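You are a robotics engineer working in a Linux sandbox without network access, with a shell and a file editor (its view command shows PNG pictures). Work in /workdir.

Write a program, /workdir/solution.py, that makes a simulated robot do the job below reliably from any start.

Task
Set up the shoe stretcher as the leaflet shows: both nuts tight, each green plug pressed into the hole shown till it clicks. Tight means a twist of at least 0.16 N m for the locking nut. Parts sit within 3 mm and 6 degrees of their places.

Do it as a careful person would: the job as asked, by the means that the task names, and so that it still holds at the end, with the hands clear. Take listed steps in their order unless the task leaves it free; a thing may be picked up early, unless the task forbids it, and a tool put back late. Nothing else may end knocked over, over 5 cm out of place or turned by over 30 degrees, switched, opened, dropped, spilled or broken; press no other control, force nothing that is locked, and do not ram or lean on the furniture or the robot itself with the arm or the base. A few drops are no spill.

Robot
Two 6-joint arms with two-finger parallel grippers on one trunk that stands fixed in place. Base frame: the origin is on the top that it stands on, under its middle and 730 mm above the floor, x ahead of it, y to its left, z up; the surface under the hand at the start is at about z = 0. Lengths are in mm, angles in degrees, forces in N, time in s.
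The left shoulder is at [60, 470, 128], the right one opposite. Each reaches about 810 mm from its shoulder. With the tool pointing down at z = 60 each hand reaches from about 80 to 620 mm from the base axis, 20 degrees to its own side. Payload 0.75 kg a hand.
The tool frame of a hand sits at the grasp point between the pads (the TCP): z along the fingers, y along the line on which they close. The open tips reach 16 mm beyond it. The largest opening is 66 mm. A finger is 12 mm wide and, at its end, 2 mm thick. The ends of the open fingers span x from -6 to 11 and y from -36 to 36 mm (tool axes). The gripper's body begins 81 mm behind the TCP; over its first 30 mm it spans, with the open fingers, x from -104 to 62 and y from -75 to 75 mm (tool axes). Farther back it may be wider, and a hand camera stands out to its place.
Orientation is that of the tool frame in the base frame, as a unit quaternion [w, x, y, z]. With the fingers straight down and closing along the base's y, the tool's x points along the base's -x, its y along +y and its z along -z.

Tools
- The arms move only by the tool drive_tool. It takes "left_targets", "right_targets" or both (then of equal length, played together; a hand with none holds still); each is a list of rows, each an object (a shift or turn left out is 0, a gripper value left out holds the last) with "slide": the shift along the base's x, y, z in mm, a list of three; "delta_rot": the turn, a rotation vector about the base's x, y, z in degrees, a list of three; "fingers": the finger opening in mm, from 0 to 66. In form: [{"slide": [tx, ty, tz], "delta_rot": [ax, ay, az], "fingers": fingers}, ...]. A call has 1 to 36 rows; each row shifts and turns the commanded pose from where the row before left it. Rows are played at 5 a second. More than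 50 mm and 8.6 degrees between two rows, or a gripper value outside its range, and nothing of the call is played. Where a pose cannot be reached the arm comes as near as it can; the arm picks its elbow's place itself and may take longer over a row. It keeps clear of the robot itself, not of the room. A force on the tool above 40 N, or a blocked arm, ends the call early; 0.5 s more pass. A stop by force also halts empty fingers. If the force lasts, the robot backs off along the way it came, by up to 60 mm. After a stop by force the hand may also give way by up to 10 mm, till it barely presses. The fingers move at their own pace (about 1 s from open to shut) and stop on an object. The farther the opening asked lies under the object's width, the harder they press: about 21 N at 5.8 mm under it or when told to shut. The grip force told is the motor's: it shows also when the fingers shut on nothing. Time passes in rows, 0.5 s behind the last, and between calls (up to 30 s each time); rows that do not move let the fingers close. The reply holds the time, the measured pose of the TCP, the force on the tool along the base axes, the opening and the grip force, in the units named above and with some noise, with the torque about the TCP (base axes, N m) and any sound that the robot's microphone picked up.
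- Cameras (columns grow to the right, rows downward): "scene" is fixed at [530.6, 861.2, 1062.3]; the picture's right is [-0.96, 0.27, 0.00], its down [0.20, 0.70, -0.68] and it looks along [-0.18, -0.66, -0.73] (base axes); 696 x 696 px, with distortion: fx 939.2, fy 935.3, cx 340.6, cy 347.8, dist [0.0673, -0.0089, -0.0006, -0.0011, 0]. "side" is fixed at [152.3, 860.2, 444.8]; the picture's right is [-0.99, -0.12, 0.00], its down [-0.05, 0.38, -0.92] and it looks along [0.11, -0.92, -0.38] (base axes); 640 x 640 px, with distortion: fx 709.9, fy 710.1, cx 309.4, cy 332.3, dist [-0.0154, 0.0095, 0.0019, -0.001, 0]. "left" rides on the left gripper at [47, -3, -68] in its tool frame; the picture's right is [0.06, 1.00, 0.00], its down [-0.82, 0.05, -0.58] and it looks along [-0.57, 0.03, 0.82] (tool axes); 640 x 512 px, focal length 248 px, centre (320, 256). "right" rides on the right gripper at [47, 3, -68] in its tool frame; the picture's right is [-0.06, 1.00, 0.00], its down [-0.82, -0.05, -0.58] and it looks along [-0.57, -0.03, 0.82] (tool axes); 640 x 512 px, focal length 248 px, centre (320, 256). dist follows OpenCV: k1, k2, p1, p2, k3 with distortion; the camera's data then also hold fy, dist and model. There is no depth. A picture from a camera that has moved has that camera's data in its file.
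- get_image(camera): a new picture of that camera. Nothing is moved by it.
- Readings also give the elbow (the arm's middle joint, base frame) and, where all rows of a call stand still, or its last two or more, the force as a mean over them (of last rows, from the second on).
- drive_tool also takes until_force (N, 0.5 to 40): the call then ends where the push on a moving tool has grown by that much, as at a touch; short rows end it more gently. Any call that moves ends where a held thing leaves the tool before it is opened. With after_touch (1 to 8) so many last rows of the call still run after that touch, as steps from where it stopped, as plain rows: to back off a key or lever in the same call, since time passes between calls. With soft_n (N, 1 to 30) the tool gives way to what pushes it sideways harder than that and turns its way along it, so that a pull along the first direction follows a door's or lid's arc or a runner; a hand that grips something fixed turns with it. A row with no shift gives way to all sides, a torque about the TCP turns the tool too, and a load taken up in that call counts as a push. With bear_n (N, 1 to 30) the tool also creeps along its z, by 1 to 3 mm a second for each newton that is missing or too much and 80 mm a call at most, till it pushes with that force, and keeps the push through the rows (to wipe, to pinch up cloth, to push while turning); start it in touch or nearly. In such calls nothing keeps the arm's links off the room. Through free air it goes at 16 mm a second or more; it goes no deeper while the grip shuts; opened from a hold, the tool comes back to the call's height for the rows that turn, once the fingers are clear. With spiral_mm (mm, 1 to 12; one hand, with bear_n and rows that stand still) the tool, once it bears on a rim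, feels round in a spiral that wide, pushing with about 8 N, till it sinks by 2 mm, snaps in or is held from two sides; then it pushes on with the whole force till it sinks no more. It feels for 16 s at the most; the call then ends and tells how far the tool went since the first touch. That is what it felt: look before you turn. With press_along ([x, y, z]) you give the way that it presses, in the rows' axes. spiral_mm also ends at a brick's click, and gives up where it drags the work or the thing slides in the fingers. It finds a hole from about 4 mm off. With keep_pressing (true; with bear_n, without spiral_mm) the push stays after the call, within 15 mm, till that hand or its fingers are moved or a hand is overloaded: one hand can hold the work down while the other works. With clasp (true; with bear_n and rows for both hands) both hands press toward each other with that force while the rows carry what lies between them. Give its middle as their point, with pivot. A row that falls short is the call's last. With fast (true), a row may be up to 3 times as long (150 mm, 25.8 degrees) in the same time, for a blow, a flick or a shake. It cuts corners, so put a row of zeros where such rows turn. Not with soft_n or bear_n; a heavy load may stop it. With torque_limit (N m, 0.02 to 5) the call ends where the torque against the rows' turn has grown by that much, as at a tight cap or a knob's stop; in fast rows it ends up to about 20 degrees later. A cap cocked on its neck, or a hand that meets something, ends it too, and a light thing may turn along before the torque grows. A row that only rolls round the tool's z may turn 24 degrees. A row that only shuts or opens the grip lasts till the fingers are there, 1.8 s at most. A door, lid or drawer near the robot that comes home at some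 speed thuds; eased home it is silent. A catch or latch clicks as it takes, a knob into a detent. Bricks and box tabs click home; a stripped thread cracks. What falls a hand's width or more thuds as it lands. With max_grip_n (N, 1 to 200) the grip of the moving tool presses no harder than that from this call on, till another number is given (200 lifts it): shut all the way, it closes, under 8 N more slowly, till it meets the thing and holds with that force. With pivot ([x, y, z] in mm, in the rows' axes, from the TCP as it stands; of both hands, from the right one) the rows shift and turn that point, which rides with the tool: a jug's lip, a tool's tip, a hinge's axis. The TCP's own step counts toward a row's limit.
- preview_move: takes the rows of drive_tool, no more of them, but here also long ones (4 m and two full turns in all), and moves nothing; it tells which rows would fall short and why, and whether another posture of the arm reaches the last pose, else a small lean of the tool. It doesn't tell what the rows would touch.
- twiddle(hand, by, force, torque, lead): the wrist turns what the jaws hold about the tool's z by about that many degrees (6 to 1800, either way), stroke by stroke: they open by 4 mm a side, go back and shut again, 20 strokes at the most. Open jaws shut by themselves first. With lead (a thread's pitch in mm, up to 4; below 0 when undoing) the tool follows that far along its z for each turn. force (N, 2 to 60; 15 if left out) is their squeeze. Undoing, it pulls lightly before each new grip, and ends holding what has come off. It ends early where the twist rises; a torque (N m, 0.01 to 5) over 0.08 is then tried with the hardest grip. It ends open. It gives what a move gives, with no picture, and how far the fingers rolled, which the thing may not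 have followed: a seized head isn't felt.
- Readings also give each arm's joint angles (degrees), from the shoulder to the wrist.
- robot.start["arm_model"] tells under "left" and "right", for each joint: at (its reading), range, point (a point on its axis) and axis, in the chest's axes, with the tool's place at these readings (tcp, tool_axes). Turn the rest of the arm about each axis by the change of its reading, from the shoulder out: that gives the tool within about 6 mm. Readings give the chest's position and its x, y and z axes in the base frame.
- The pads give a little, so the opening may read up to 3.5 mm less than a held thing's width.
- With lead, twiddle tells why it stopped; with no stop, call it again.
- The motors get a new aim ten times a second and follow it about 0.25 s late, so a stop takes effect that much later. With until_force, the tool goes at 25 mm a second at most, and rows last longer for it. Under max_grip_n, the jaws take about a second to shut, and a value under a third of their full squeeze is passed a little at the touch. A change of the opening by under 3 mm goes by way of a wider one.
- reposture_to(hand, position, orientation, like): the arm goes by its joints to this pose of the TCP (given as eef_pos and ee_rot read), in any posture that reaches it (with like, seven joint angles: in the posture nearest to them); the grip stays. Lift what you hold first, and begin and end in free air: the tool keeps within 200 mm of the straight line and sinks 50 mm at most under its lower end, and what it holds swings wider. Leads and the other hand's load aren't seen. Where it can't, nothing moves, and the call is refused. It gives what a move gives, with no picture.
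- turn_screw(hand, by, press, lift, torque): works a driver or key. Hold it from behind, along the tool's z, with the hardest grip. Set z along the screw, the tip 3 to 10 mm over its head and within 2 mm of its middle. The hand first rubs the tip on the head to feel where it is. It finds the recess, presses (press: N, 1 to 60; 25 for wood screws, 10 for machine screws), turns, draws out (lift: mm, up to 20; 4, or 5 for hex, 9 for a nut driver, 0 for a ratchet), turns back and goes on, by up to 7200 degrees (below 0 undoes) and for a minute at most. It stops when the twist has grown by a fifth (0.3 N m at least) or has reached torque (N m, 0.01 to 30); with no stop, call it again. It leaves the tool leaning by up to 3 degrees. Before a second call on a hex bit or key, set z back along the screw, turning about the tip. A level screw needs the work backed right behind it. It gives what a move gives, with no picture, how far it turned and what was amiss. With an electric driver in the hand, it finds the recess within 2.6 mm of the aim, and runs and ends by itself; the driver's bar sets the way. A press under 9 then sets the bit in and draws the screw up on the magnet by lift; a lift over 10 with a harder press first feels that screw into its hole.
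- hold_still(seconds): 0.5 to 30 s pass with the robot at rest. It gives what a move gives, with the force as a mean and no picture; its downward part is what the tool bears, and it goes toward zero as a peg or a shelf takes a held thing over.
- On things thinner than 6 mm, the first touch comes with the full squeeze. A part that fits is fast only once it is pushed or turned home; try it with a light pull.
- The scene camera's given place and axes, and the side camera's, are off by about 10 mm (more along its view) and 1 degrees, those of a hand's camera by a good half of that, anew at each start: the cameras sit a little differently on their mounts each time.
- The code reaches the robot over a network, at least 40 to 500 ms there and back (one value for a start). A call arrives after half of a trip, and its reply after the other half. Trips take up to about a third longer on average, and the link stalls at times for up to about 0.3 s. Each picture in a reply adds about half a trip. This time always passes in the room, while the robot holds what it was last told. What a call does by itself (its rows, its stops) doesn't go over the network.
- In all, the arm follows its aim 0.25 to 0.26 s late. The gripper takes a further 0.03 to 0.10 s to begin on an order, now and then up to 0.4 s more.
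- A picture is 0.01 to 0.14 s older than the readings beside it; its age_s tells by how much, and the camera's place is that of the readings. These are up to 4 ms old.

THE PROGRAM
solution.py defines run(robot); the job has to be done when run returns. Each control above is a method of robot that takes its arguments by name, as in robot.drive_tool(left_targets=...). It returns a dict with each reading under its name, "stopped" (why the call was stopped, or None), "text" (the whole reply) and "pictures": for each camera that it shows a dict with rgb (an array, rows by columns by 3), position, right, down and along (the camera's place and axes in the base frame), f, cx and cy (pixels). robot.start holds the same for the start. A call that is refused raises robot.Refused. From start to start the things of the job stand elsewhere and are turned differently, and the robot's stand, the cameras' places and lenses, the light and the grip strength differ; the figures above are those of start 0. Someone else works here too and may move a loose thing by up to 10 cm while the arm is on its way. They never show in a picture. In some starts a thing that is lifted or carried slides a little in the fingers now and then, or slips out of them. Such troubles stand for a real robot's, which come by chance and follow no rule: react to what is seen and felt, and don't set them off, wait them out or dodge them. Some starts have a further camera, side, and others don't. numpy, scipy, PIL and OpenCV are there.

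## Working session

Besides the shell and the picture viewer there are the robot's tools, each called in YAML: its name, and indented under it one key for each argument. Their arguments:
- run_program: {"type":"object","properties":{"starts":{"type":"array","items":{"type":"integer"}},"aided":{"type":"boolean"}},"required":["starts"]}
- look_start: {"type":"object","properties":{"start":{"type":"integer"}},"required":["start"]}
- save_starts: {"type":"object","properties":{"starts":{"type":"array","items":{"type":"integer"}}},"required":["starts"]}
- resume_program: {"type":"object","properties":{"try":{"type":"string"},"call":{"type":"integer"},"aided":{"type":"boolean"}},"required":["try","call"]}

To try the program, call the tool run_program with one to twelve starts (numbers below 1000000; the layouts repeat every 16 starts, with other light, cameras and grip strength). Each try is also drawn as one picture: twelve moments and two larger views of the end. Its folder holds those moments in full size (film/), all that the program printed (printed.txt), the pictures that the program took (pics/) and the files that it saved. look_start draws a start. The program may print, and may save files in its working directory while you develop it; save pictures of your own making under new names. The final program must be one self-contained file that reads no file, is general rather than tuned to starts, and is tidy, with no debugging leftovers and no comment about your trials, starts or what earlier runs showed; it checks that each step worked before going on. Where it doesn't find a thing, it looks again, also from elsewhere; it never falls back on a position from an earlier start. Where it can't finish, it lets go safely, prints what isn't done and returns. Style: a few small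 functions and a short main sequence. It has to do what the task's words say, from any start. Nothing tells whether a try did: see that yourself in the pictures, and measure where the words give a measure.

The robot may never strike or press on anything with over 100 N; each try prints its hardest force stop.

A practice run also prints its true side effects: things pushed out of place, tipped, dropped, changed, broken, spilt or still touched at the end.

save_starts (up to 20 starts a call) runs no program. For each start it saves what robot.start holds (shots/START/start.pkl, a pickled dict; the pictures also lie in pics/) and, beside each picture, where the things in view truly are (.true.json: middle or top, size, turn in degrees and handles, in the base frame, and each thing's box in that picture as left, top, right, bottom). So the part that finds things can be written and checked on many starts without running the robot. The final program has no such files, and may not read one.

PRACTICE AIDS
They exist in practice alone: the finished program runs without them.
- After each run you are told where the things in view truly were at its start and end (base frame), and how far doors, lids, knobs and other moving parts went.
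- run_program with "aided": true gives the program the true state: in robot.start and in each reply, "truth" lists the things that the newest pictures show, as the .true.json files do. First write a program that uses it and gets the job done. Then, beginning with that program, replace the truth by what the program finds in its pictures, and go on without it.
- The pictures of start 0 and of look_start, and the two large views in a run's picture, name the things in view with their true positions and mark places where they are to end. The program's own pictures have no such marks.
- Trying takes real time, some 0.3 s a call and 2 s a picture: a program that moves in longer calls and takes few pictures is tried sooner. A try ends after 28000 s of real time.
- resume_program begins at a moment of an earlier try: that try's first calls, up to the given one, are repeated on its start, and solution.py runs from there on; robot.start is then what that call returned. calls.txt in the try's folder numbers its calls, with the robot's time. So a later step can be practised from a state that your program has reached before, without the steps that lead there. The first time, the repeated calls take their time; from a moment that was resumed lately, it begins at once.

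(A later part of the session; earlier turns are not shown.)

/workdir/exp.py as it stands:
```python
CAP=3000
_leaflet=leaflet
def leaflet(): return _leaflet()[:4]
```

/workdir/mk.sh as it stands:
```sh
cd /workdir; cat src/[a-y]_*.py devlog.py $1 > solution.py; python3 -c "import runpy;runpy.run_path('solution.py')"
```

```bash
cd /workdir && cat src/f_find.py src/g_plan.py
```

```text
# ---------------------------------------------------------------- finding the parts

class Grip:
    """A way to pinch a part: at a point where it is so wide `across`, with the fingers opened so far around it and
    their tips passing the point by `overlap`. `cost` tells how much less handy it is than the best way."""

    def __init__(self, point, width, opening, overlap, cost=0, across=Y):
        self.point, self.width, self.opening, self.overlap, self.cost, self.across = point, width, opening, overlap, cost, across


class Kind:
    """A kind of part. `looks` are the colour that gives it away, its body's tint, how much of that it shows at least,
    and the least support at which it counts as seen. `lean` is the tool's lean that shows it best when it is held."""

    def __init__(self, name, shape, looks, grips, count=1, lean=0):
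        self.name, self.shape, self.body, self.count, self.round = name, shape, shape[0], count, count > 1
        self.sign, self.tint, self.least, self.needed = looks
        self.grips, self.lean = grips, lean
        self.skin = along_edges([piece for piece in shape if piece.planes is not None], 4)
        self.points = np.vstack([piece.points for piece in shape])
        self.middle = (self.body.points.min(0) + self.body.points.max(0)) / 2
        self.size = np.ptp(self.body.points, axis=0).max()
        on_end = X if self.middle[0] > -10 else -X
        self.ups = [turn(Y, angle)[:3, 2] for angle in (0, 90, 180, 45, 135)] if self.round else [Z, on_end, Y, -Y, -Z]

    def resting(self, up, yaw, place):
        """The pose in which it lies on a place."""
        T = turn(Z, yaw) @ swing(up, Z) @ shift(*-self.middle)
        return shift(*place) @ shift(z=-apply(T, self.points)[:, 2].min()) @ T


class Thing:
    """A part of some kind at some pose. `support` tells how well it fits the pictures that it was last seen in."""

    def __init__(self, kind, pose, support=0.0, edges=0):
        self.kind, self.pose, self.support, self.middle = kind, pose, support, apply(pose, kind.middle)
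        self.seen, self.score, self.tilt = support > kind.needed, (support - kind.needed) * edges, angle_between(pose[:3, 2], Z)

    def take(self, other):
        """Take over the pose and the support of another view of this part."""
        vars(self).update(vars(other))

    def fitted(self, pictures, spread, reaches, others=()):
        """The part as the pictures show it, if it is off by about so many mm and degrees and others may hide it."""
        kind, about = self.kind, shift(*self.middle)
        sights = [Sight(picture, kind.shape, inv(picture.camera) @ about, inv(about) @ self.pose,
                        [(other.kind.body, inv(picture.camera) @ other.pose) for other in others], 250) for picture in pictures]
        fit = Fit(sights, spread_of(*spread), reaches)
        found = about @ fit.correction @ inv(about) @ self.pose
        pixels = [picture.project(apply(found, kind.middle + 0.7 * (kind.body.points - kind.middle))) for picture in pictures]
        colours = np.vstack([picture.sample(uv)[picture.clear(uv)] for picture, uv in zip(pictures, pixels)])
        coloured = len(colours) > 0 and np.percentile(traits(colours) @ kind.tint, 60) > kind.least
        return Thing(kind, found, fit.support if coloured and fit.count > 15 else 0.0, fit.count)

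    def squared(self):
        """The same round part with its y axis level, and upright, on its side or upside down if it nearly is."""
        tilt = 90 * round(self.tilt / 90) if abs(self.tilt - 90 * round(self.tilt / 90)) < 7 else self.tilt
        yaw = heading(self.pose[:3, 2]) if tilt % 180 else 0
        return Thing(self.kind, shift(*self.middle) @ turn(Z, yaw) @ turn(Y, tilt) @ shift(*-self.kind.middle), self.support)

    def covers(self, point, margin):
        """Whether a point lies over or under the part."""
        corners = apply(self.pose, self.kind.points)[:, :2].astype(np.float32)
        return cv2.pointPolygonTest(cv2.convexHull(corners), tuple(map(float, point[:2])), True) > -margin


def heel_kind(wood, tint, least):
    grips = [Grip((0, 0, 18), 52, 66, 8), Grip((0, 0, 28), 51, 59, 6, 2), Grip((0, 0, 31), 50, 59, 5, 5),
             Grip((-18, 0, 20), 40, 56, 8, across=Z)]
    return Kind(f"{wood} heel block", heel_shape(tint), (tint, tint, least, 0.6), grips)


def toe_kind(wood, tint, least, length, bulge):
    x = -0.43 * length
    grips = [Grip((x, 18.5 * bulge, 26), 37.5, 56, 6), Grip((x, 18.2 * bulge, 31), 37, 45, 5, 2),
             Grip((-63, 18.5 * bulge, 19.5), 39, 58, 6, across=Z)]
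    name = f"{'long' if length > 130 else 'short'} {wood} toe block"
    return Kind(name, toe_shape(length, bulge, tint), (tint, tint, least, 0.7), grips)


PALE_BLOCKS, DARK_BLOCKS = ([heel_kind(*wood), toe_kind(*wood, 140, -side), toe_kind(*wood, 120, side)]
                            for wood, side in ((("pale", PALE, 0.015), 1), (("dark", RED, 0.115), -1)))
NUTS = Kind("locking nut", NUT, (BRASS, GREY, -0.06, 0.5), [Grip((0, 0, 10), 29, 44, 5), Grip((0, 0, 10), 29, 37, 4, 2)], 2)
PLUGS = Kind("plug", PLUG, (GREEN, GREEN, 0.12, 0.72), [Grip((0, 0, 13.5), 20, 35, 3.5), Grip((0, 0, 13.5), 20, 27, 3, 2)], 4, -15)
FAMILIES = [DARK_BLOCKS, PALE_BLOCKS, [PLUGS], [NUTS]]
WEDGES = [piece.points for piece in BED if piece.tint == YELLOW and piece.points[:, 2].max() > 45]


def heights_with(things):
    """The heights of the furniture and of these parts, over the grid."""
    heights = FLOOR
    for thing in things:
        points, layers = apply(thing.pose, thing.kind.skin), np.zeros_like(FLOOR)
        for level in np.linspace(points[:, 2].min(), points[:, 2].max() - 2, 12):
            cells = np.transpose(cells_of(points[points[:, 2] >= level])[::-1]).astype(np.int32)
            cv2.fillConvexPoly(layers, cv2.convexHull(cells), level + 2)
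        heights = np.maximum(heights, layers)
    return heights


def patches(kind, pictures, things, heights):
    """Places where the kind's sign stands out, other than on the known things; the clearest first."""
    places = np.dstack([GRID, heights])[60:330]
    cells = places + (10 if kind.round else 22) * Z
    known = WEDGES + [apply(thing.pose, thing.kind.points) for thing in things]
    contrast = np.zeros(cells.shape[:2])
    for picture in pictures:
        free = copy.copy(picture)
        clouds = [apply(inv(picture.camera), cloud) for cloud in known]
        free.fingers = picture.fingers | picture.covered([cloud for cloud in clouds if cloud[:, 2].min() > 0], 2)
        pixels = free.project(cells)
        seen = (free.clear(pixels) & (unit(cells - free.camera[:3, 3])[..., 2] < -0.55)).astype(np.float32)
        level = np.zeros_like(seen)
        level[seen > 0] = traits(free.sample(pixels)[seen > 0]) @ kind.sign
        near, wide = (cv2.GaussianBlur(level, (0, 0), k) / (cv2.GaussianBlur(seen, (0, 0), k) + 0.05)
                      for k in np.array([1, 2.5]) * (3 if kind.round else 6))
        contrast = np.maximum(contrast, (near - wide) * seen)
    peaks = (contrast > 0.012) & (contrast == cv2.dilate(contrast, np.ones((13, 13))))
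    return places[peaks][np.argsort(-contrast[peaks])]


def guesses(kind, ups, picture, place):
    """For each way to lie, the part near the place whose outline best fits the colours."""
    steps = np.linspace(-1, 1, 17) * max(0.4 * kind.size, 14)
    offsets = np.array(list(itertools.product(steps, steps, [0])))
    width = 0.05 * kind.size * picture.f / np.linalg.norm(place - picture.camera[:3, 3]) + 1
    for up in ups:
        for yaw in range(0, 360, 12 if not kind.round else 360 if abs(up[2]) > 0.99 else 30):
            T = kind.resting(up, yaw, place)
            points, normals, tints = outline(picture, kind.shape, inv(picture.camera) @ T, most=60)
            if len(points) < 10:
                yield Thing(kind, T)
                continue
            pixels = picture.project(apply(T, points) + offsets[:, None])
            change = traits(picture.sample(pixels - width * normals)) - traits(picture.sample(pixels + width * normals))
            change = np.where(tints.any(1), (change * tints).sum(2) / 0.04, np.minimum(abs(change[..., 3]), 0.6))
            score = (np.clip(change, -0.5, 1) * picture.clear(pixels)).mean(1)
            yield Thing(kind, shift(*offsets[score.argmax()]) @ T, score.max())


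def views_of(place, radius, pictures):
    """The pictures that show most of a place, the best first."""
    def worth(picture):
        shown = picture.clear(picture.project(np.vstack([circle(k * radius, 15) for k in (0.4, 1)]) + place)).mean()
        sight = picture.camera[:3, 3] - place
        return shown ** 2 * max(unit(sight)[2], 0) * 300 / np.linalg.norm(sight)

    return [picture for picture in sorted(pictures, key=worth, reverse=True) if worth(picture) > 0.15]


def best_fit(kinds, pictures, place, thorough):
    """The part at the place that best fits the pictures, of any of the kinds; if thorough, also a toppled block."""
    fits = []
    for kind in kinds:
        for up in kind.ups[:5 if thorough or kind.round else 1]:
            likely = sorted(guesses(kind, [up], pictures[0], place), key=lambda guess: -guess.support)[:2 if kind.round else 3]
            fits += [guess.fitted(pictures, (8, 8, 6, 10, 10, 10), (6, 4, 2.5) if kind.round else (10, 6, 4, 2.5)) for guess in likely]
    TRIED.append((place, fits))  #D
    return max((fit for fit in fits if fit.covers(place, 5)), default=Thing(kinds[0], np.eye(4)),
               key=lambda fit: fit.support - 0.06 * (fit.tilt > 30 and not fit.kind.round))


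def way_of_lying(kind, pictures, place, others):
    """The round part near the place, lying in the way that best fits close pictures from several sides.
    It rests on the place, unless the pictures together show it clearly higher or lower."""
    fits = [[guess.fitted([picture], (3, 3, 1.5, 8, 8, 8), (6, 4, 2.5), others)
             for guess in guesses(kind, kind.ups, picture, place)] for picture in pictures]
    TRIED.append((place, list(zip(*fits))))  #D
    best = max(zip(*fits), key=lambda same: sum(fit.score for fit in same))
    lying = max(best, key=lambda fit: fit.score)
    between = Thing(kind, shift(*np.mean([fit.middle for fit in best], 0) - lying.middle) @ lying.pose)
    sunk = between.fitted(pictures, (4, 4, 8, 3, 3, 3), (14, 8, 4, 2.5), others)
    note("      sunk %.2f %.2f" % (lying.support, sunk.support), (sunk.middle - lying.middle).round(1))  #D
    return (sunk if sunk.seen and abs(sunk.middle - lying.middle)[2] > 4.5 else lying).squared()


def missing(kinds, things):
    return [kind for kind in kinds if sum(thing.kind is kind for thing in things) < kind.count]


def search(kinds, pictures, things, caution, thorough=False, under=()):
    """Add to the things those of the kinds that are still missing and show in the pictures, also on the parts `under`.
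    A doubtful find counts if it has so much more support than it needs."""
    def vacant(point, margin):
        return not any(thing.covers(point, margin) for thing in things if thing not in under)

    doubtful = []
    for place in patches(kinds[0], pictures, [thing for thing in things if thing not in under], heights_with(under))[:25]:
        views = views_of(place, 0.6 * max(kind.size for kind in kinds), pictures)[:2]
        if missing(kinds, things) and views and vacant(place, 5):
            best = best_fit(missing(kinds, things), views, place, thorough)
            if best.seen and vacant(best.middle, 0):
                (things if best.support > 0.82 else doubtful).append(best)
    for thing in sorted(doubtful, key=lambda thing: -thing.support):
        if missing([thing.kind], things) and vacant(thing.middle, 0) and thing.support > thing.kind.needed + caution:
            things.append(thing)
TRIED = []  #D


# ---------------------------------------------------------------- choosing arms, grasps and places to regrasp

REGRASP = 7


def plate(x0, x1, half, z):
    return [(x, y, z) for x in np.linspace(x0, x1, 4) for y in np.linspace(-half, half, int(half / 8) + 2)]


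FINGER = np.vstack([FINGER_EDGE, along_edges([Solid(FINGER_PIECES[0])], 6), *FINGER_PIECES[1:]])
HAND_BODY = np.vstack([plate(-30, 30, 75, -81), plate(-91, -54, 22, -85), plate(-111, -105, 22, -105), plate(30, 62, 10, -62),
                       circle(45, -170, 10), circle(45, -240, 10)])


def hand_points(opening):
    return np.vstack([(FINGER + [0, opening / 2, 0]) * [1, side, 1] for side in (1, -1)] + [HAND_BODY])


def disc(radius):
    return cv2.getStructuringElement(cv2.MORPH_ELLIPSE, (radius + 1, radius + 1))


class Terrain:
    """The heights of the furniture, the parts, the leaflet, the walls, and the robot's own trunk and feet."""
    MARGINS = (0, 2, 4, 8, 14)

    def __init__(self, things, base):
        x, y = np.moveaxis(GRID, -1, 0)
        heights = np.maximum(heights_with(things), np.minimum(1.4 * (x - 168), 280) * (x > 188) * (abs(y - 30) < 290))
        heights[(x > 380) | (y < -630)] = 900
        x, y = np.moveaxis((GRID - base[:2, 3]) @ base[:2, :2], -1, 0)
        self.from_feet = np.hypot(x - 60, abs(y) - 470)
        heights[self.from_feet < 97] = 84
        heights[self.from_feet < 55] = 165
        heights[np.hypot(x, y) < 50] = 900
        self.heights = [cv2.dilate(heights.astype(np.float32), disc(margin)) for margin in self.MARGINS]

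    def room(self, points):
        """About how far each point is from everything, a rail on the side wall included, up to the widest margin."""
        cells = cells_of(points)
        room = np.max([np.minimum(points[..., 2] - heights[cells], margin) for heights, margin in zip(self.heights, self.MARGINS)], 0)
        return np.minimum(room, np.maximum(points[..., 1] - RAIL[0] - 17, RAIL[1] - 60 - points[..., 2]))

    def level_spots(self, radius):
        """In each strip of the table, the middle of the widest level area, if it has at least this radius.
        Wide areas, which are for the wooden blocks, keep off the bare wood, where those are hard to see."""
        level = cv2.morphologyEx(self.heights[0], cv2.MORPH_GRADIENT, disc(2)) == 0
        level &= (FLOOR > 0) | (abs(GRID[..., 1]) < 190) | (radius < 35)
        free = 2 * cv2.distanceTransform(level.astype(np.uint8), cv2.DIST_L2, 3)
        free = np.minimum(free, radius + 25) * (abs(GRID[..., 0] + 55) < 185) * (self.heights[0] < 20) - abs(GRID[..., 0]) / 100
        strips = [free * (abs(GRID[..., 1] - y) < 35) for y in range(-350, 351, 70)]
        return [np.dstack([GRID, FLOOR]).reshape(-1, 3)[strip.argmax()] for strip in strips if strip.max() > radius]


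def strain(arm, tools, opening, terrain, elbow, rise=0):
    """How awkward each of the tool's poses is, counting the way in along the fingers and a rise from it.

    The arm is steadier with its elbow bent by at least so much, and poses near those of its mishaps count as worse.
    What is out of reach or would touch is infinite."""
    shape, tools = tools.shape[:-2], tools.reshape(-1, 4, 4)
    costs = np.full(len(tools), np.inf)
    index = np.flatnonzero((tools[:, 2, 2] < -0.55) & (abs(tools[:, 2, 1]) < 0.4))
    raised = tools.copy()
    raised[:, 2, 3] = np.maximum(tools[:, 2, 3] + rise, 100)
    for way in (raised, tools @ shift(z=-40), tools) if len(index) else ():
        angles = arm.angles_for(way[index])
        inside = (angles > [-150, -95, 28, -120, 22, -163]) & (angles < [91, 64, 165, 120, 120, 163])
        inside = inside.all(1) & (arm.rail_room(angles) > 15)
        index, angles = index[inside], angles[inside]
        if not len(index):
            break
    if len(index):
        points = hand_points(opening)
        placed = apply(tools[index], points)
        room = terrain.room(placed) + np.interp(points[:, 2], [-80, -30, 10], [-3, 1, 3])
        from_feet = np.where(placed[..., 2] < 90, terrain.from_feet[cells_of(placed)], np.inf).min(1)
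        lean, list_ = np.degrees(np.arccos(np.minimum(-tools[index, 2, 2], 1))), np.degrees(tools[index, 2, 1])
        shortfalls = [(elbow - angles[:, 2]) / 14, (40 - angles[:, 4]) / 12, abs(angles[:, 5]) / 300,
                      lean / 28, abs(list_) / 8, (125 - from_feet) / 6]
        costs[index] = (np.maximum(shortfalls, 0) ** 2).sum(0) + (np.maximum(10 - room, 0) ** 2).sum(1) / 150
        costs[index[room.min(1) < 3.5]] = np.inf
    for count, mishap in enumerate(arm.mishaps, 1):
        costs += 3 * count * np.exp(-(((tools - mishap) / (1, 1, 1, 70)) ** 2).sum((1, 2)))
    return costs.reshape(shape)


def least_strain(arms, tools, opening, terrain, elbow, extra=0):
    """The arm that best takes one of the tool's poses, and how awkward each of them is for it."""
    costs = [strain(arm, tools, opening, terrain, elbow) + extra for arm in arms]
    return min(zip(arms, costs), key=lambda choice: choice[1].min())


def grasps_of(kind, grip):
    """The tool's poses in the part's frame: a row for each way to hold it, with the turns that its symmetry allows."""
    ways = itertools.product([0] if kind.round else [0, 180], np.arange(-180, 180, 7.5 if kind.round else 5))
    holds = np.array([turn(Y, lean) @ turn(Z, yaw) @ DOWN @ shift(-3.5, 0, grip.overlap - 16.3) for yaw, lean in ways])
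    turns = np.array([turn(Z, angle) for angle in (range(0, 360, 15) if kind.round else [0])])
    grasps = shift(*grip.point) @ swing(Y, grip.across) @ turns @ holds[:, None]
    return grasps[[apply(inv(row[0]), kind.points)[:, 2].min() > -52 for row in grasps]]


class Goal:
    """Where a part belongs: in the bed's frame, or in that of the part at another goal. On its way down it meets
    the first edge `clear` mm above that place, and is caught `caught` mm above it."""

    def __init__(self, kind, local, clear=2, caught=0, anchor=None):
        self.kind, self.local, self.clear, self.caught, self.anchor = kind, local, clear, caught, anchor
        self.thing, self.turned, self.tries, self.done = None, 0, 0, False

    @property
    def pose(self):
        return self.anchor.thing.pose @ self.local if self.anchor else self.local

    def level(self):
        """The part at this goal, from now on taken to stand level and at the goal's height."""
        self.thing.take(Thing(self.kind, self.pose @ from_twist(twist_of(inv(self.pose) @ self.thing.pose) * [1, 1, 0, 0, 0, 1])))
        return self.thing

    def near(self, thing):
        return np.linalg.norm(thing.middle - apply(self.pose, self.kind.middle)) < 30

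    def holds(self, thing):
        off = twist_of(inv(self.pose) @ thing.pose)
        if self.kind.round:
            return np.linalg.norm(off[:2]) < 3 and -10 < off[2] < 9 and angle_between(thing.pose[:3, 2], self.pose[:3, 2]) < 15
        return np.linalg.norm(off[:2]) < 2.7 and abs(off[2]) < 2.7 and np.linalg.norm(off[3:]) < 4


def rests(kind, terrain, ups):
    """Poses in which a part can be set down on the table, with one of these axes up."""
    ways = [(up, yaw) for up in ups for yaw in range(0, 360, 30 if not kind.round else 360 if abs(up[2]) > 0.99 else 45)]
    return [kind.resting(*way, spot) for spot in terrain.level_spots(kind.size / 2 + 12) for way in ways]


def plan(arms, thing, goal, others):
    """The next move that brings a part nearer to its goal: the arm, the grip, the grasp, and where to put the part.
    It is set down on the way where it must change hands or be turned over."""
    kind, terrain = thing.kind, Terrain(others, arms[0].base)
    grasps = [grasps_of(kind, grip) for grip in kind.grips]
    grips, ways = [grip for grip, rows in zip(kind.grips, grasps) for _ in rows], np.concatenate(grasps)

    def costs_at(T, elbow, rise=0):
        return np.array([np.concatenate([strain(arm, T @ rows, grip.width + 7 if rise else grip.opening, terrain, elbow, rise)
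                                         + grip.cost / 2 for grip, rows in zip(kind.grips, grasps)]) for arm in arms])

    lean = np.degrees(np.arctan2(ways[:, 0, 2, 0], -ways[:, 0, 2, 2]))
    unhandy = np.where(abs(lean) < (31 if kind.round else 41), ((lean - kind.lean) / 20) ** 2, np.inf) if goal.caught else 0 * lean
    here = costs_at(thing.pose, 45)
    places, costs = [goal.pose], [costs_at(shift(z=6) @ goal.pose, 62, goal.clear) + unhandy[:, None]]
    if (here.min(2) + costs[0].min(2)).min() > REGRASP and np.isfinite(here.min()):
        places += rests(kind, terrain, kind.ups[:3 if kind.round else 2 if angle_between(thing.pose[2, :3], goal.pose[2, :3]) > 30 else 1])
        costs += [costs_at(T, 50) for T in places[1:]]
    each = np.min(costs, 3)
    onward = np.r_[0, np.full(len(places) - 1, np.inf)]
    for _ in range(3):
        holding = (each + onward[:, None, None]).min(0)
        onward[1:] = (each[1:] + holding).min((1, 2)) + REGRASP
    totals = here.min(2) + each + onward[:, None, None]
    if np.isfinite(totals.min()):
        place, arm, way = np.unravel_index(totals.argmin(), totals.shape)
        grasp = ways[way, here[arm, way].argmin()]
        PLANNED[:] = [totals.min(), here[arm, way].min(), each[place, arm, way], lean[way], kind.grips.index(grips[way])]  #D
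        target = copy.copy(goal) if place == 0 else Goal(kind, places[place])
        target.local = target.local @ ways[way, costs[place][arm, way].argmin()] @ inv(grasp)
        return arms[arm], grips[way], grasp, target
PLANNED = []  #D
```

```bash
cd /workdir && cat src/h_work.py src/i_main.py
```

```text
# ---------------------------------------------------------------- moving about and looking

SURVEY = np.array([[(-130, 40, 0, -12), (80, 120, 0, 12), (60, 350, -20, -8), (-140, 360, 10, -12), (0, 460, 0, -12)],
                   [(-200, 220, -110, -12), (-120, 60, -140, -12), (60, 160, -160, -12), (160, 430, -110, -12), (-70, 490, -110, 0)]])


def hand_at(x, y, z, yaw=0, lean=0):
    """The tool pointing down with its camera toward the robot, then leaning and turned by so many degrees."""
    return shift(x, y, z) @ turn(Z, yaw) @ turn(Y, -lean) @ DOWN


class Bench:
    """The two arms, and the parts as they were last seen."""

    def __init__(self, robot):
        self.arms, self.things, self.busy = [Arm(robot, "left", 1), Arm(robot, "right", -1)], [], None
        self.landmarks, self.lost, self.scatter, self.random = BED + BOARD, None, 0, np.random.default_rng(0)

    def others(self, thing):
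        return [other for other in self.things if other is not thing]

    def terrain(self, without=None):
        return Terrain(self.others(without), self.arms[0].base)

    def park(self, arm):
        self.travel(arm, arm.base @ hand_at(300, 470 * arm.side, 260))

    def travel(self, arm, goal, opening=None):
        """Rise, cross over at the least height that clears everything, and come down to the goal."""
        if self.busy not in (None, arm):
            self.park(self.busy)
        self.busy, arm.wanted = arm, goal
        terrain, points = self.terrain(), hand_points(max(arm.opening, opening or 0))
        if arm.held:
            points = np.vstack([points, apply(arm.held.pose, arm.held.kind.skin)])
        near = np.linalg.norm(difference(arm.tool, goal)) < 60
        routes = []
        for level in (0, 72, 90, 112, 140, 180, 230)[0 if near else 1:]:
            rises = [max(0, level - apply(T, points)[:, 2].min()) for T in (arm.tool, goal)]
            ends = [shift(z=rise) @ T for rise, T in zip(rises, (arm.tool, goal))]
            rows = np.linspace(*arm.angles_for(np.array(ends)), 30)
            path = np.array([arm.tool_at(angles, arm.errors) for angles in rows])
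            room = np.minimum(terrain.room(apply(path, points)).min(1), arm.rail_room(rows))
            lack = np.clip((7 if near else 13) - room, 0, 20)
            routes.append(((lack ** 2).sum() + level / 10, rises, ends))
        cost, rises, ends = min(routes, key=lambda route: route[0])
        if cost > 100: note("      TIGHT ROUTE %.0f" % cost, np.round(rises), arm.tool[:3, 3].round(), goal[:3, 3].round())  #D
        stopped = rises[0] > 2 and arm.line(ends[0])
        stopped = stopped or arm.swing_to(ends[1], fingers=opening) or rises[1] > 2 and arm.line(goal)
        if stopped:
            raise Trouble(stopped)

    def look(self, arm, landmarks=None):
        """A picture whose pose is known from the landmarks in it. If the bed has slid on the board, it alone counts."""
        screens = [(thing.kind.body, thing.pose) for thing in self.things]
        if arm.held:
            screens.append((arm.held.kind.body, arm.tool @ arm.held.pose))
        picture = arm.picture()
        before = picture.camera  #D
        fit = first = arm.locate(picture, landmarks or self.landmarks, screens)
        for size in (2, 6):
            if fit.support < 0.5 and fit.count > 100:
                note("      relocate %.2f %d" % (fit.support, fit.count))  #D
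                arm.doubt(size)
                fit = arm.locate(picture, BED, screens)
        if not landmarks and first.support < 0.5 and fit.support > 0.7 and fit.count > 100:
            note("      BED ALONE")  #D
            self.landmarks = BED
        looked(arm, picture, fit, before)  #D
        picture.located = fit.support > 0.5
        return picture

    def view(self, arm, tool, landmarks=None):
        self.travel(arm, tool, 66)
        return self.look(arm, landmarks)

    def calibrate(self):
        """Find the bed with each arm, and learn from it what the arm's readings are worth."""
        for arm in self.arms:
            arm.line(shift(z=max(0, 250 - arm.tool[2, 3])) @ arm.tool, fingers=66)
            arm.swing_to(hand_at(300, 470 * arm.side, 260))
        for arm in self.arms:
            for x, y, yaw in ((300, 110, 0), (340, 60, -30), (260, 200, 30), (300, 110, 60)):
                arm.swing_to(hand_at(x, y * arm.side, 290, yaw * arm.side, -8))
                picture = arm.picture()
                if arm.find_mount(picture) and arm.find_bed(picture):
                    break
            else:
                raise Trouble(f"the {arm.name} hand does not find the bed")
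            for x, y, z, yaw, lean in ((-70, 60, 170, 50, 10), (-20, 130, 160, -70, -10), (-20, 170, 170, -170, 10)):
                arm.swing_to(hand_at(x, y * arm.side, z, yaw * arm.side, lean))
                self.look(arm)
            arm.swing_to(arm.base @ hand_at(300, 470 * arm.side, 260))

    def viewpoints(self, points):
        """For each point the arm that gets highest over it, and its pose; those of the busy arm first."""
        terrain, drops, chosen = self.terrain(), np.arange(0, 100, 15), []
        for x, y, yaw, lean in points:
            tools = np.array([hand_at(x, y, 260 - drop, yaw, lean) for drop in drops])
            arm, costs = least_strain(self.arms, tools, 66, terrain, 35, drops / 15)
            chosen += [(arm, tools[costs.argmin()])] * int(np.isfinite(costs.min()))
        return sorted(chosen, key=lambda choice: (choice[0] is not self.busy, choice[0].side))

    def survey(self):
        """Look from more and more places till all the parts are known: over the place of a lost part, over the whole
        table, and from its far side. Each survey looks from other places than the one before."""
        pictures, lost, self.lost = [], self.lost, None
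        rounds = [np.r_[points, points * (1, -1, -1, 1)] + self.scatter * self.random.uniform(-1, 1, (10, 4)) for points in SURVEY]
        self.scatter = np.array([30, 30, 25, 0])
        if lost:
            x, y = np.clip(lost.middle[:2], (-150, -450), (90, 450))
            rounds.insert(0, [(x - 20, y, 0, 0), (x + 20, y, -150 * np.sign(y), 0)])
        for number, points in enumerate(rounds):
            for arm, tool in self.viewpoints(points):
                with contextlib.suppress(Trouble):
                    pictures.append(self.view(arm, tool))
            if lost and pictures and not number:
                again = lost.fitted(pictures, (3, 3, 3, 4, 4, 4), (10, 6, 4, 2.5), self.things)
                self.things += [again] * bool(again.support > 0.85)
            caution, thorough = 0.17 * (points is not rounds[-1]), bool(lost or number)
            for kinds in FAMILIES:
                if missing(kinds, self.things):
                    search(kinds, pictures, self.things, caution, thorough)
                if missing(kinds, self.things) and thorough and kinds[0].round:
                    search(kinds, pictures, self.things, caution, under=[thing for thing in self.things if not thing.kind.round])
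            note("  survey", number, [(t.kind.name, *t.middle.round().tolist(), int(t.tilt), round(float(t.support), 2)) for t in self.things if not lost or t.kind is lost.kind])  #D
            if not any(missing(kinds, self.things) for kinds in FAMILIES):
                break

    def update(self, thing, found):
        """Note where a part is now, or forget it if it is not there."""
        tell("   ", thing, found)  #D
        if not found.seen:
            self.things, self.lost = self.others(thing), thing
            raise Trouble(f"the {thing.kind.name} is not where it was")
        thing.take(found)

    def refit(self, thing, pictures, spread, reaches):
        """Note where the pictures show a part: all of them together or, if they disagree, the first that shows it."""
        for some in [pictures, *zip(pictures)]:
            if (found := thing.fitted(some, spread, reaches, self.others(thing))).seen:
                break
        self.update(thing, found)

    def close_views(self, thing, count):
        """Close pictures of a part, from sides that are free and far apart."""
        terrain, ways = self.terrain(thing), np.array(list(itertools.product(range(0, 360, 20), (40, 25), (-10, 0, 10, 20), (0, 70))))
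        tools = np.array([shift(*thing.middle) @ turn(Z, yaw) @ turn(Y, -slant) @ shift(z=160 + thing.kind.size / 4 + farther)
                          @ turn(Y, slant - lean) @ DOWN @ shift(-47, 0, 68) for yaw, slant, lean, farther in ways])
        sights = thing.middle + np.linspace(0.12, 0.8, 12)[:, None] * (apply(tools, [(47, 0, -68)]) - thing.middle)
        extra = 20 * (terrain.room(sights).min(1) < 3) + (40 - ways[:, 1]) / 4 + ways[:, 3] / 8
        arm, costs = least_strain(self.arms, shift(z=-15) @ tools, 66, terrain, 35, extra)
        yaws, chosen = np.radians(ways[:, 0]), []
        while len(chosen) < count and np.isfinite(costs.min()):
            chosen.append(costs.argmin())
            costs = costs + 30 * np.maximum(np.cos(yaws - yaws[chosen[-1]]) + 0.3, 0) ** 2
        if not chosen:
            raise Trouble(f"the {thing.kind.name} is out of reach")
        chosen.sort(key=lambda k: arm.angles_for(tools[k])[5] * -np.sign(arm.angles[5]))
        return [self.view(arm, tools[k], BED if abs(thing.middle[:2]).max() < 130 else None) for k in chosen]

    def inspect(self, thing):
        """Look closely at a part from several sides, to tell how it lies."""
        if not thing.kind.round:
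            return self.refit(thing, self.close_views(thing, 2), (4, 4, 4, 4, 4, 4), (12, 7, 4, 2.5))
        ground = heights_with([other for other in self.things if not other.kind.round])[cells_of(thing.middle)]
        place = np.r_[thing.middle[:2], min(ground, thing.middle[2] - 5)]
        self.update(thing, way_of_lying(thing.kind, self.close_views(thing, 3), place, self.others(thing)))


# ---------------------------------------------------------------- handling the parts

THREAD, NUT_GRIP = 2160, NUTS.grips[0]
PECKS = [(0, 0), (0, 0), (1.4, 0), (-1.4, 0), (0, 1.4), (0, -1.4)]


def pick(bench, thing, arm, grip, grasp):
    """Grip the part and lift it a little."""
    kind = thing.kind
    bench.travel(arm, thing.pose @ grasp @ shift(z=-45), grip.opening)
    arm.doubt()
    for back in (15, 0):
        before = thing.pose
        bench.refit(thing, [bench.look(arm)], (4, 4, 1, 1.5, 1.5, 4), (12, 7, 4, 2.5))
        if np.linalg.norm(difference(before, thing.pose)) > 10:
            raise Trouble(f"the {kind.name} has moved")
        arm.settle(np.eye(4), thing.pose @ grasp @ shift(z=-back), 1.2 + back / 5)
    note("    at", difference(thing.pose @ grasp, arm.tool).round(1))  #D
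    arm.grip(0)
    note("    shut", difference(thing.pose @ grasp, arm.tool).round(1), state(arm))  #D
    if not -4.5 < arm.opening - grip.width < 2.5:
        arm.grip(grip.opening)
        raise Trouble(f"the grip missed the {kind.name}")
    bench.things.remove(thing)
    for each in bench.arms:
        each.clicked = False
    held = inv(arm.tool) @ thing.pose
    arm.held = Thing(kind, shift(y=-apply(held, grip.point)[1]) @ held)
    if arm.line(shift(z=25) @ arm.tool, 0.5):
        raise Trouble(f"the {kind.name} does not come along")


def aim(bench, arm, goal):
    """Look at the held part and at where it is to go. Returns whether both were seen."""
    if not arm.holding:
        raise Trouble(f"the {arm.held.kind.name} slipped out")
    picture = bench.look(arm, BED if goal.caught else None)
    in_hand = copy.copy(picture)
    in_hand.camera = arm.mount
    held = arm.held.fitted([in_hand], (1, 0.5, 1, 1, 2, 1), (5, 3, 2.5))
    slid = arm.held.fitted([in_hand], (3, 1, 3, 2, 6, 2), (14, 8, 4, 2.5))
    held = slid if slid.support > held.support + 0.03 else held
    tell_held(arm, picture, goal, held)  #D
    if held.seen:
        arm.held = held
    if goal.anchor:
        carried = Thing(held.kind, picture.camera @ inv(arm.mount) @ arm.held.pose)
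        block = max((goal.anchor.level().fitted([picture], spread, reaches, [carried]) for spread, reaches in
                     (((1.5, 1.5, 1, 0.3, 0.3, 0.7), (6, 4, 2.5)), ((4, 4, 1, 0.3, 0.3, 2), (14, 8, 4, 2.5)))), key=lambda fit: fit.support)
        if block.seen:
            bench.update(goal.anchor.thing, block)
        return held.seen and block.seen
    return held.seen and picture.located or not goal.caught


def lifts_block(bench, arm, block):
    """Whether the held plug has stuck in its hole, so that the block has risen with the hand."""
    picture, carried = bench.look(arm, BED), Thing(PLUGS, arm.tool @ arm.held.pose)
    found = max((Thing(block.kind, shift(z=z) @ block.pose).fitted([picture], (2, 2, 3, 4, 4, 2), (12, 7, 4, 2.5), [carried])
                 for z in (0, 8, 16)), key=lambda fit: fit.support)
    note("    risen? %.1f sup %.2f" % (found.middle[2] - block.middle[2], found.support), versus(found))  #D
    return found.support > 0.45 and found.middle[2] - block.middle[2] > 4.5


def seat(bench, arm, goal):
    """Lower the held part until the goal has caught it; where it meets an edge, lift it and aim again."""
    bench.travel(arm, shift(z=goal.clear + 20) @ goal.pose @ inv(arm.held.pose))
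    arm.doubt()
    doubts = 0
    for offset in PECKS:
        seen, gap = aim(bench, arm, goal), np.inf
        if arm.settle(arm.held.pose, shift(z=goal.clear + 7) @ goal.pose, 2.5) and (aim(bench, arm, goal) or seen):
            gap = arm.lower(arm.held.pose, shift(*offset) @ goal.pose, goal.caught, 12)
            note("    peck", offset, "gap %.1f" % gap, state(arm))  #D
            if gap < goal.caught + 1.5 or not goal.caught or goal.anchor and arm.clicked:
                if goal.caught and not goal.kind.round:
                    arm.line(goal.pose @ inv(arm.held.pose), 0.25)
                    note("    down", difference(goal.pose, arm.tool @ arm.held.pose).round(1), state(arm))  #D
                return
        doubts += gap > goal.clear + 4
        arm.line(shift(z=goal.clear + 16 - (arm.tool @ arm.held.pose - goal.pose)[2, 3]) @ arm.tool, 0.4)
        if goal.anchor and lifts_block(bench, arm, goal.anchor.thing):
            arm.lower(arm.held.pose, goal.pose, goal.caught, 12)
            return
        if doubts > 1:
            break
    raise Trouble(f"the {goal.kind.name} does not go in")


def release(bench, arm, goal):
    """Let go, draw back, and see where the part has come to rest."""
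    thing, arm.held = Thing(goal.kind, goal.pose), None
    bench.things.append(thing)
    arm.grip(arm.opening + 9)
    arm.line(arm.tool @ shift(z=-40), 0.5)
    arm.grip(66)
    bench.refit(thing, [bench.look(arm, BED if goal.caught else None)], (2, 2, 3, 2, 2, 3), (12, 7, 4, 2.5))
    return thing


def recover(bench):
    """Bring the busy arm clear, and set down whatever it still holds."""
    arm = bench.busy
    if arm.held:
        arm.grip(0)
    if arm.held and arm.holding:
        kind, terrain = arm.held.kind, bench.terrain()
        places = np.array(rests(kind, terrain, kind.ups[:3]))
        costs = strain(arm, places @ inv(arm.held.pose), arm.opening + 12, terrain, 45) + REGRASP * (1 - places[:, 2, 2])
        goal = Goal(kind, places[costs.argmin()])
        seat(bench, arm, goal)
        release(bench, arm, goal)
        return
    if arm.held:
        bench.lost, arm.held = Thing(arm.held.kind, arm.tool @ arm.held.pose), None
    if arm.tool[2, 3] < 150:
        arm.line(arm.tool @ shift(z=-40), 0.5)
    arm.rest()


def leaning_tools(point, tool_point):
    """Poses that put a point of the tool at a point of the bed, upright or leaning, and their leans."""
    ways = list(itertools.product(range(0, 360, 15), range(-24, 25, 2)))
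    return (np.array([shift(*point) @ hand_at(0, 0, 0, yaw, lean) @ shift(*-np.array(tool_point)) for yaw, lean in ways]),
            np.array([lean for _, lean in ways]))


def stroke_length(turned):
    """Until the thread has surely caught, the strokes are short, so that they do not lever the nut off its stud."""
    return 70 if turned < 300 else 315


def stroke(arm, turned):
    """Turn the nut on from so many degrees: quickly and lightly gripped, but near the thread's end in small steps
    with the hardest grip. Returns whether it has come tight."""
    length = stroke_length(turned)
    end, quick = arm.roll + length, min(THREAD - 40 - turned, length)
    if quick > 20:
        arm.grip(0, 10)
        if abs(arm.opening - NUT_GRIP.width) > 4:
            raise Trouble("the grip missed the locking nut")
        arm.spin(quick, min(length / 8, 15), bear=turned < THREAD / 3)
        note("      spun", arm.tool[:3, 3].round(1), "twist %.2f" % arm.twist, state(arm))  #D
    if quick < length / 2:
        arm.grip(0)
        while arm.roll < end - 3:
            arm.spin(3 if arm.twist < 0.15 else 1, 3)
            note("      final", "spin %.1f lag %.1f twist %.2f" % (arm.angles[5], arm.side * (arm.angles - arm.aim)[5], arm.twist), arm.tool[:3, 3].round(1), state(arm))  #D
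            if arm.twist > max(0.3, 0.0125 * arm.squeeze):
                return True
    return False


def tighten(bench, goal):
    """Run the nut down its thread stroke by stroke, until it is tight."""
    tools, leans = leaning_tools(apply(goal.pose, (0, 0, 12)), (0, 0, 12))
    arm, costs = least_strain(bench.arms, shift(z=-6) @ tools, NUT_GRIP.opening, bench.terrain(goal.thing), 30, (leans / 3) ** 2)
    tool = tools[costs.argmin()]
    tool = tool @ turn(Z, arm.side * arm.angles_for(tool)[5])
    note("  tighten", arm.name, "lean", leans[costs.argmin()], arm.angles_for(tool).round())  #D
    for roll in (-160, 0):
        bench.travel(arm, tool @ shift(z=-30) @ turn(Z, roll), NUT_GRIP.opening)
        arm.doubt()
        bench.look(arm, BED)
    axis = inv(from_twist(arm.errors[12:18]))
    arm.settle(axis, tool, 3)
    for _ in range(16):
        arm.spin(arm.side * arm.aim[5] - stroke_length(goal.turned) / 2, 23.5)
        bench.look(arm, BED)
        arm.steady(axis, shift(z=-7 * min(goal.turned / THREAD, 1)) @ tool)
        note("    stroke", round(goal.turned), versus(goal.thing))  #D
        start = arm.roll
        try:
            tight = stroke(arm, goal.turned)
        finally:
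            goal.turned += arm.roll - start
            arm.grip(NUT_GRIP.opening)
        if tight:
            note("    turned", round(goal.turned))  #D
            arm.line(arm.tool @ shift(z=-35))
            nut = Thing(NUTS, shift(z=-5) @ goal.pose).fitted([bench.look(arm, BED)], (0.5, 0.5, 3, 1, 1, 1), (8, 4, 2.5))
            tell("   ", goal.thing, nut)  #D
            if nut.pose[2, 3] < goal.pose[2, 3] - 3.5:
                return
            break
    raise Trouble("the locking nut does not come tight")


def press(bench, goal):
    """Press the plug all the way home with the nearly shut fingertips; it clicks on the way."""
    tips = shift(3.5, 0, 16.3)
    for again in range(3):
        tools, leans = leaning_tools(apply(goal.pose, (0, 0, 21.3)), tips[:3, 3])
        arm, costs = least_strain(bench.arms, tools, 6, bench.terrain(goal.thing), 55, (leans / 6) ** 2)
        tool = tools[costs.argmin()]
        bench.travel(arm, shift(z=30) @ tool, 50)
        check(bench, goal, [bench.look(arm, BED)])
        top = pose(tool[:3, :3], apply(goal.pose, (0, 0, 21.3)))
        arm.grip(6)
        arm.settle(tips, shift(z=10) @ top, 2.5)
        gap = arm.lower(tips, top, -8, 25)
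        note("    pressed", [a.clicked for a in bench.arms], "gap %.1f" % gap)  #D
        arm.line(shift(z=30) @ arm.tool, 0.5)
        arm.grip(50)
        check(bench, goal, [bench.look(arm, BED)])
        if any(each.clicked for each in bench.arms) or again and gap < 0.5:
            return
    raise Trouble("the plug does not click")


def check(bench, goal, pictures):
    """See that a plug stands in its hole, and where its block is."""
    bench.refit(goal.anchor.level(), pictures, (1.5, 1.5, 0.7, 0.3, 0.3, 0.7), (6, 4, 2.5))
    bench.refit(goal.thing, pictures, (1.5, 1.5, 2, 2, 2, 1), (7, 4, 2.5))
    note("    plug at", twist_of(inv(goal.pose) @ goal.thing.pose).round(1)[:3])  #D
    if not goal.holds(goal.thing):
        raise Trouble("the plug is not in its hole")


# ---------------------------------------------------------------- the job

def leaflet():
    """The goals in the leaflet's order: heel blocks, nuts, toe blocks, plugs."""
    stations = ((72, PALE_BLOCKS), (-72, DARK_BLOCKS))
    heels = [Goal(blocks[0], shift(95, y, 40), 54, 32) for y, blocks in stations]
    nuts = [Goal(NUTS, shift(95, y, 87), 7, 2.5) for y, _ in stations]
    toes, plugs = [], []
    for y, blocks in stations:
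        for kind, length, bulge in ((blocks[1], 140, -np.sign(y)), (blocks[2], 120, np.sign(y))):
            toes.append(Goal(kind, shift(10, y + 9 * bulge, 40), 8, 3))
            plugs.append(Goal(PLUGS, shift(*toe_holes(length, bulge)[int(bulge > 0)]) @ shift(z=-7), 7, 3.5, toes[-1]))
    return heels + nuts[::-1] + toes + plugs[::-1]


def bring(bench, thing, goal, loose):
    """Carry the part one move nearer to its goal; where there is no other way, the fingers may brush loose neighbours.
    Returns the part as it is seen afterwards."""
    for brush in (0, 3, 6):
        others = [Thing(other.kind, shift(*brush * unit((other.middle - thing.middle)[:2])) @ other.pose) if other in loose else other
                  for other in bench.others(thing)]
        if move := plan(bench.arms, thing, goal, others):
            arm, grip, grasp, target = move
            note("  move t%.0f" % SPY[0].t, goal.kind.name, arm.name, np.round(PLANNED, 1), thing.middle.round(), "->", target.pose[:3, 3].round(), "tilt %.0f" % thing.tilt)  #D
            pick(bench, thing, arm, grip, grasp)
            goal.turned = 0
            seat(bench, arm, target)
            return release(bench, arm, target)
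    bench.inspect(thing)
    raise Trouble(f"the {thing.kind.name} cannot be gripped")


def advance(bench, goal, goals):
    """Take the next step toward a goal: find its part, carry it one move nearer, and make it fast once it is there."""
    goal.thing, goal.done = None, False
    loose = [thing for thing in bench.things if all(thing is not other.thing for other in goals)]
    parts = [thing for thing in loose if thing.kind is goal.kind]
    if bench.lost or not parts:
        return bench.survey()
    thing = max(parts, key=lambda part: (goal.near(part), part.middle[1] * goal.pose[1, 3]))
    if not goal.holds(thing) and (goal.kind.round or goal.near(thing) or thing.tilt > 30):
        bench.inspect(thing)
    if not goal.holds(thing):
        thing = bring(bench, thing, goal, loose)
    if goal.holds(thing):
        goal.thing = thing
        if goal.kind.round:
            (tighten if goal.kind is NUTS else press)(bench, goal)
        goal.done = True
        note("GOAL", goal.kind.name, "t%.0f" % SPY[0].t)  #D
        for arm in bench.arms:
            arm.mishaps.clear()


def still_open(bench, goals):
    """The goals from the first one on that is not met."""
    return list(itertools.dropwhile(lambda goal: goal.done and goal.thing in bench.things and goal.holds(goal.thing), goals))


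def achieve(bench, goals):
    """Work through the goals in their order. After any trouble the hand lets go and draws back before it goes on."""
    troubled = False
    while remaining := still_open(bench, goals):
        goal = remaining[0]
        goal.tries += 1
        if goal.tries > 24:
            raise Trouble(f"the {goal.kind.name} cannot be fitted")
        try:
            if troubled:
                recover(bench)
                troubled = False
                if (touched := (goal.anchor or goal).thing) in bench.things:
                    bench.inspect(touched)
            else:
                checkpoint(bench, goals)  #D
                advance(bench, goal, goals)
        except Trouble as trouble:
            note("  TROUBLE", trouble)  #D
            troubled = True
            bench.busy.mishaps.append(bench.busy.wanted)


def review(bench, goals):
    """Look once more at each plug and its block."""
    note("REVIEW t%.0f" % SPY[0].t)  #D
    for goal in goals[::-1]:
        if goal.anchor:
            with contextlib.suppress(Trouble):
                check(bench, goal, bench.close_views(goal.thing, 1))


def stand_clear(bench):
    """Let go safely of whatever is held, and take the hand away."""
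    for step in (recover, recover, lambda bench: bench.park(bench.busy)) if bench.busy else ():
        with contextlib.suppress(Trouble):
            step(bench)


def run(robot):
    robot = Spy(robot)  #D
    if RESUME and robot.start["time_s"] > 1:  #D
        return dev_resume(robot)  #D
    bench, goals = Bench(robot), leaflet()
    try:
        bench.calibrate()
        bench.survey()
        achieve(bench, goals)
        review(bench, goals)
        achieve(bench, goals)
    except Trouble as trouble:
        print("Giving up:", trouble)
    stand_clear(bench)
    remaining = [goal.kind.name for goal in still_open(bench, goals)]
    print("Not done: " + ", ".join(remaining) if remaining else "The shoe stretcher is set up.")
    note("END t%.0f cpu %.0f" % (SPY[0].t, time.process_time()), remaining)  #D
```

```bash
cd /workdir && echo CAP=3000 > exp.py && sh mk.sh exp.py && ls runs | tail -40 && df -h . && grep -h "held sup" runs/03[4-7]_*/log.txt | awk '{print $4}' | sort -n | head -40 | tr '\n' ' '; python3 -c "import pyflakes" ; cat sm.sh; cat t75.py
```

```text
028_start103
028_start107
028_start109
028_start111
028_start119
028_start121
028_start96
028_start97
028_start98
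028_start99
034_start100
034_start200
034_start210
034_start236
034_start251
034_start96
035_start100
035_start200
035_start210
035_start236
035_start251
035_start96
036_start122
036_start123
036_start124
036_start125
036_start126
036_start127
036_start128
036_start129
036_start130
036_start131
036_start132
036_start133
037_start124
037_start125
037_start129
037_start131
037_start133
037_start96
Filesystem      Size  Used Avail Use% Mounted on
/dev/vda        252G  4.8G   77G   6% /
0.46 0.47 0.47 0.47 0.47 0.48 0.48 0.51 0.52 0.54 0.54 0.54 0.55 0.55 0.55 0.56 0.56 0.56 0.57 0.57 0.57 0.57 0.57 0.59 0.59 0.59 0.59 0.59 0.59 0.59 0.59 0.60 0.60 0.60 0.61 0.61 0.61 0.61 0.61 0.61 #!/bin/sh
# short summary of a run's log
grep -v "final\|lower \|look#\|spun\|stroke \|steady\|CHECK\| sup \|^    at \|shut \|down \|plug at" $1/log.txt | cut -c1-${2:-150}
# all parts at their real start places (as inspected in real runs), with calibrated arms: can they be viewed and planned?
from dv import *
from t42 import world
import t42
for d in sorted(glob.glob('runs/02[67]_start*'))[int(sys.argv[1])::2]:
    s=int(d.split('start')[1])%16
    c=min(int(x.split('check')[1][:-4]) for x in glob.glob(d+'/check*.pkl'))
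    b,goals=loadcheck(f'{d}/check{c}.pkl');things=b.things=world(s)[1];out=''
    b.view=lambda arm,tool,l=None:(arm.name,tool)
    for g in goals:
        C=[t for t in things if t.kind is g.kind and all(t is not h.thing for h in goals)]
        if not C: out+=' miss';g.thing=Thing(g.kind,g.pose);continue
        th=max(C,key=lambda t:g.pose[1,3]*t.middle[1])
        if g.kind.round:
            try: b.close_views(th,3)
            except Trouble: out+=' NOVIEW'
        things.remove(th)
        m=plan(b.arms,th,g,things);out+=' %s%.0f%s'%(m[0].name[0],PLANNED[0],"'"*PLANNED[4]) if m else ' NONE%s'%th.middle.round()
        g.thing=Thing(g.kind,g.pose);things.append(g.thing)
    print(d[5:],s,out,flush=True)Traceback (most recent call last):
  File "<string>", line 1, in <module>
    import pyflakes
ModuleNotFoundError: No module named 'pyflakes'
```

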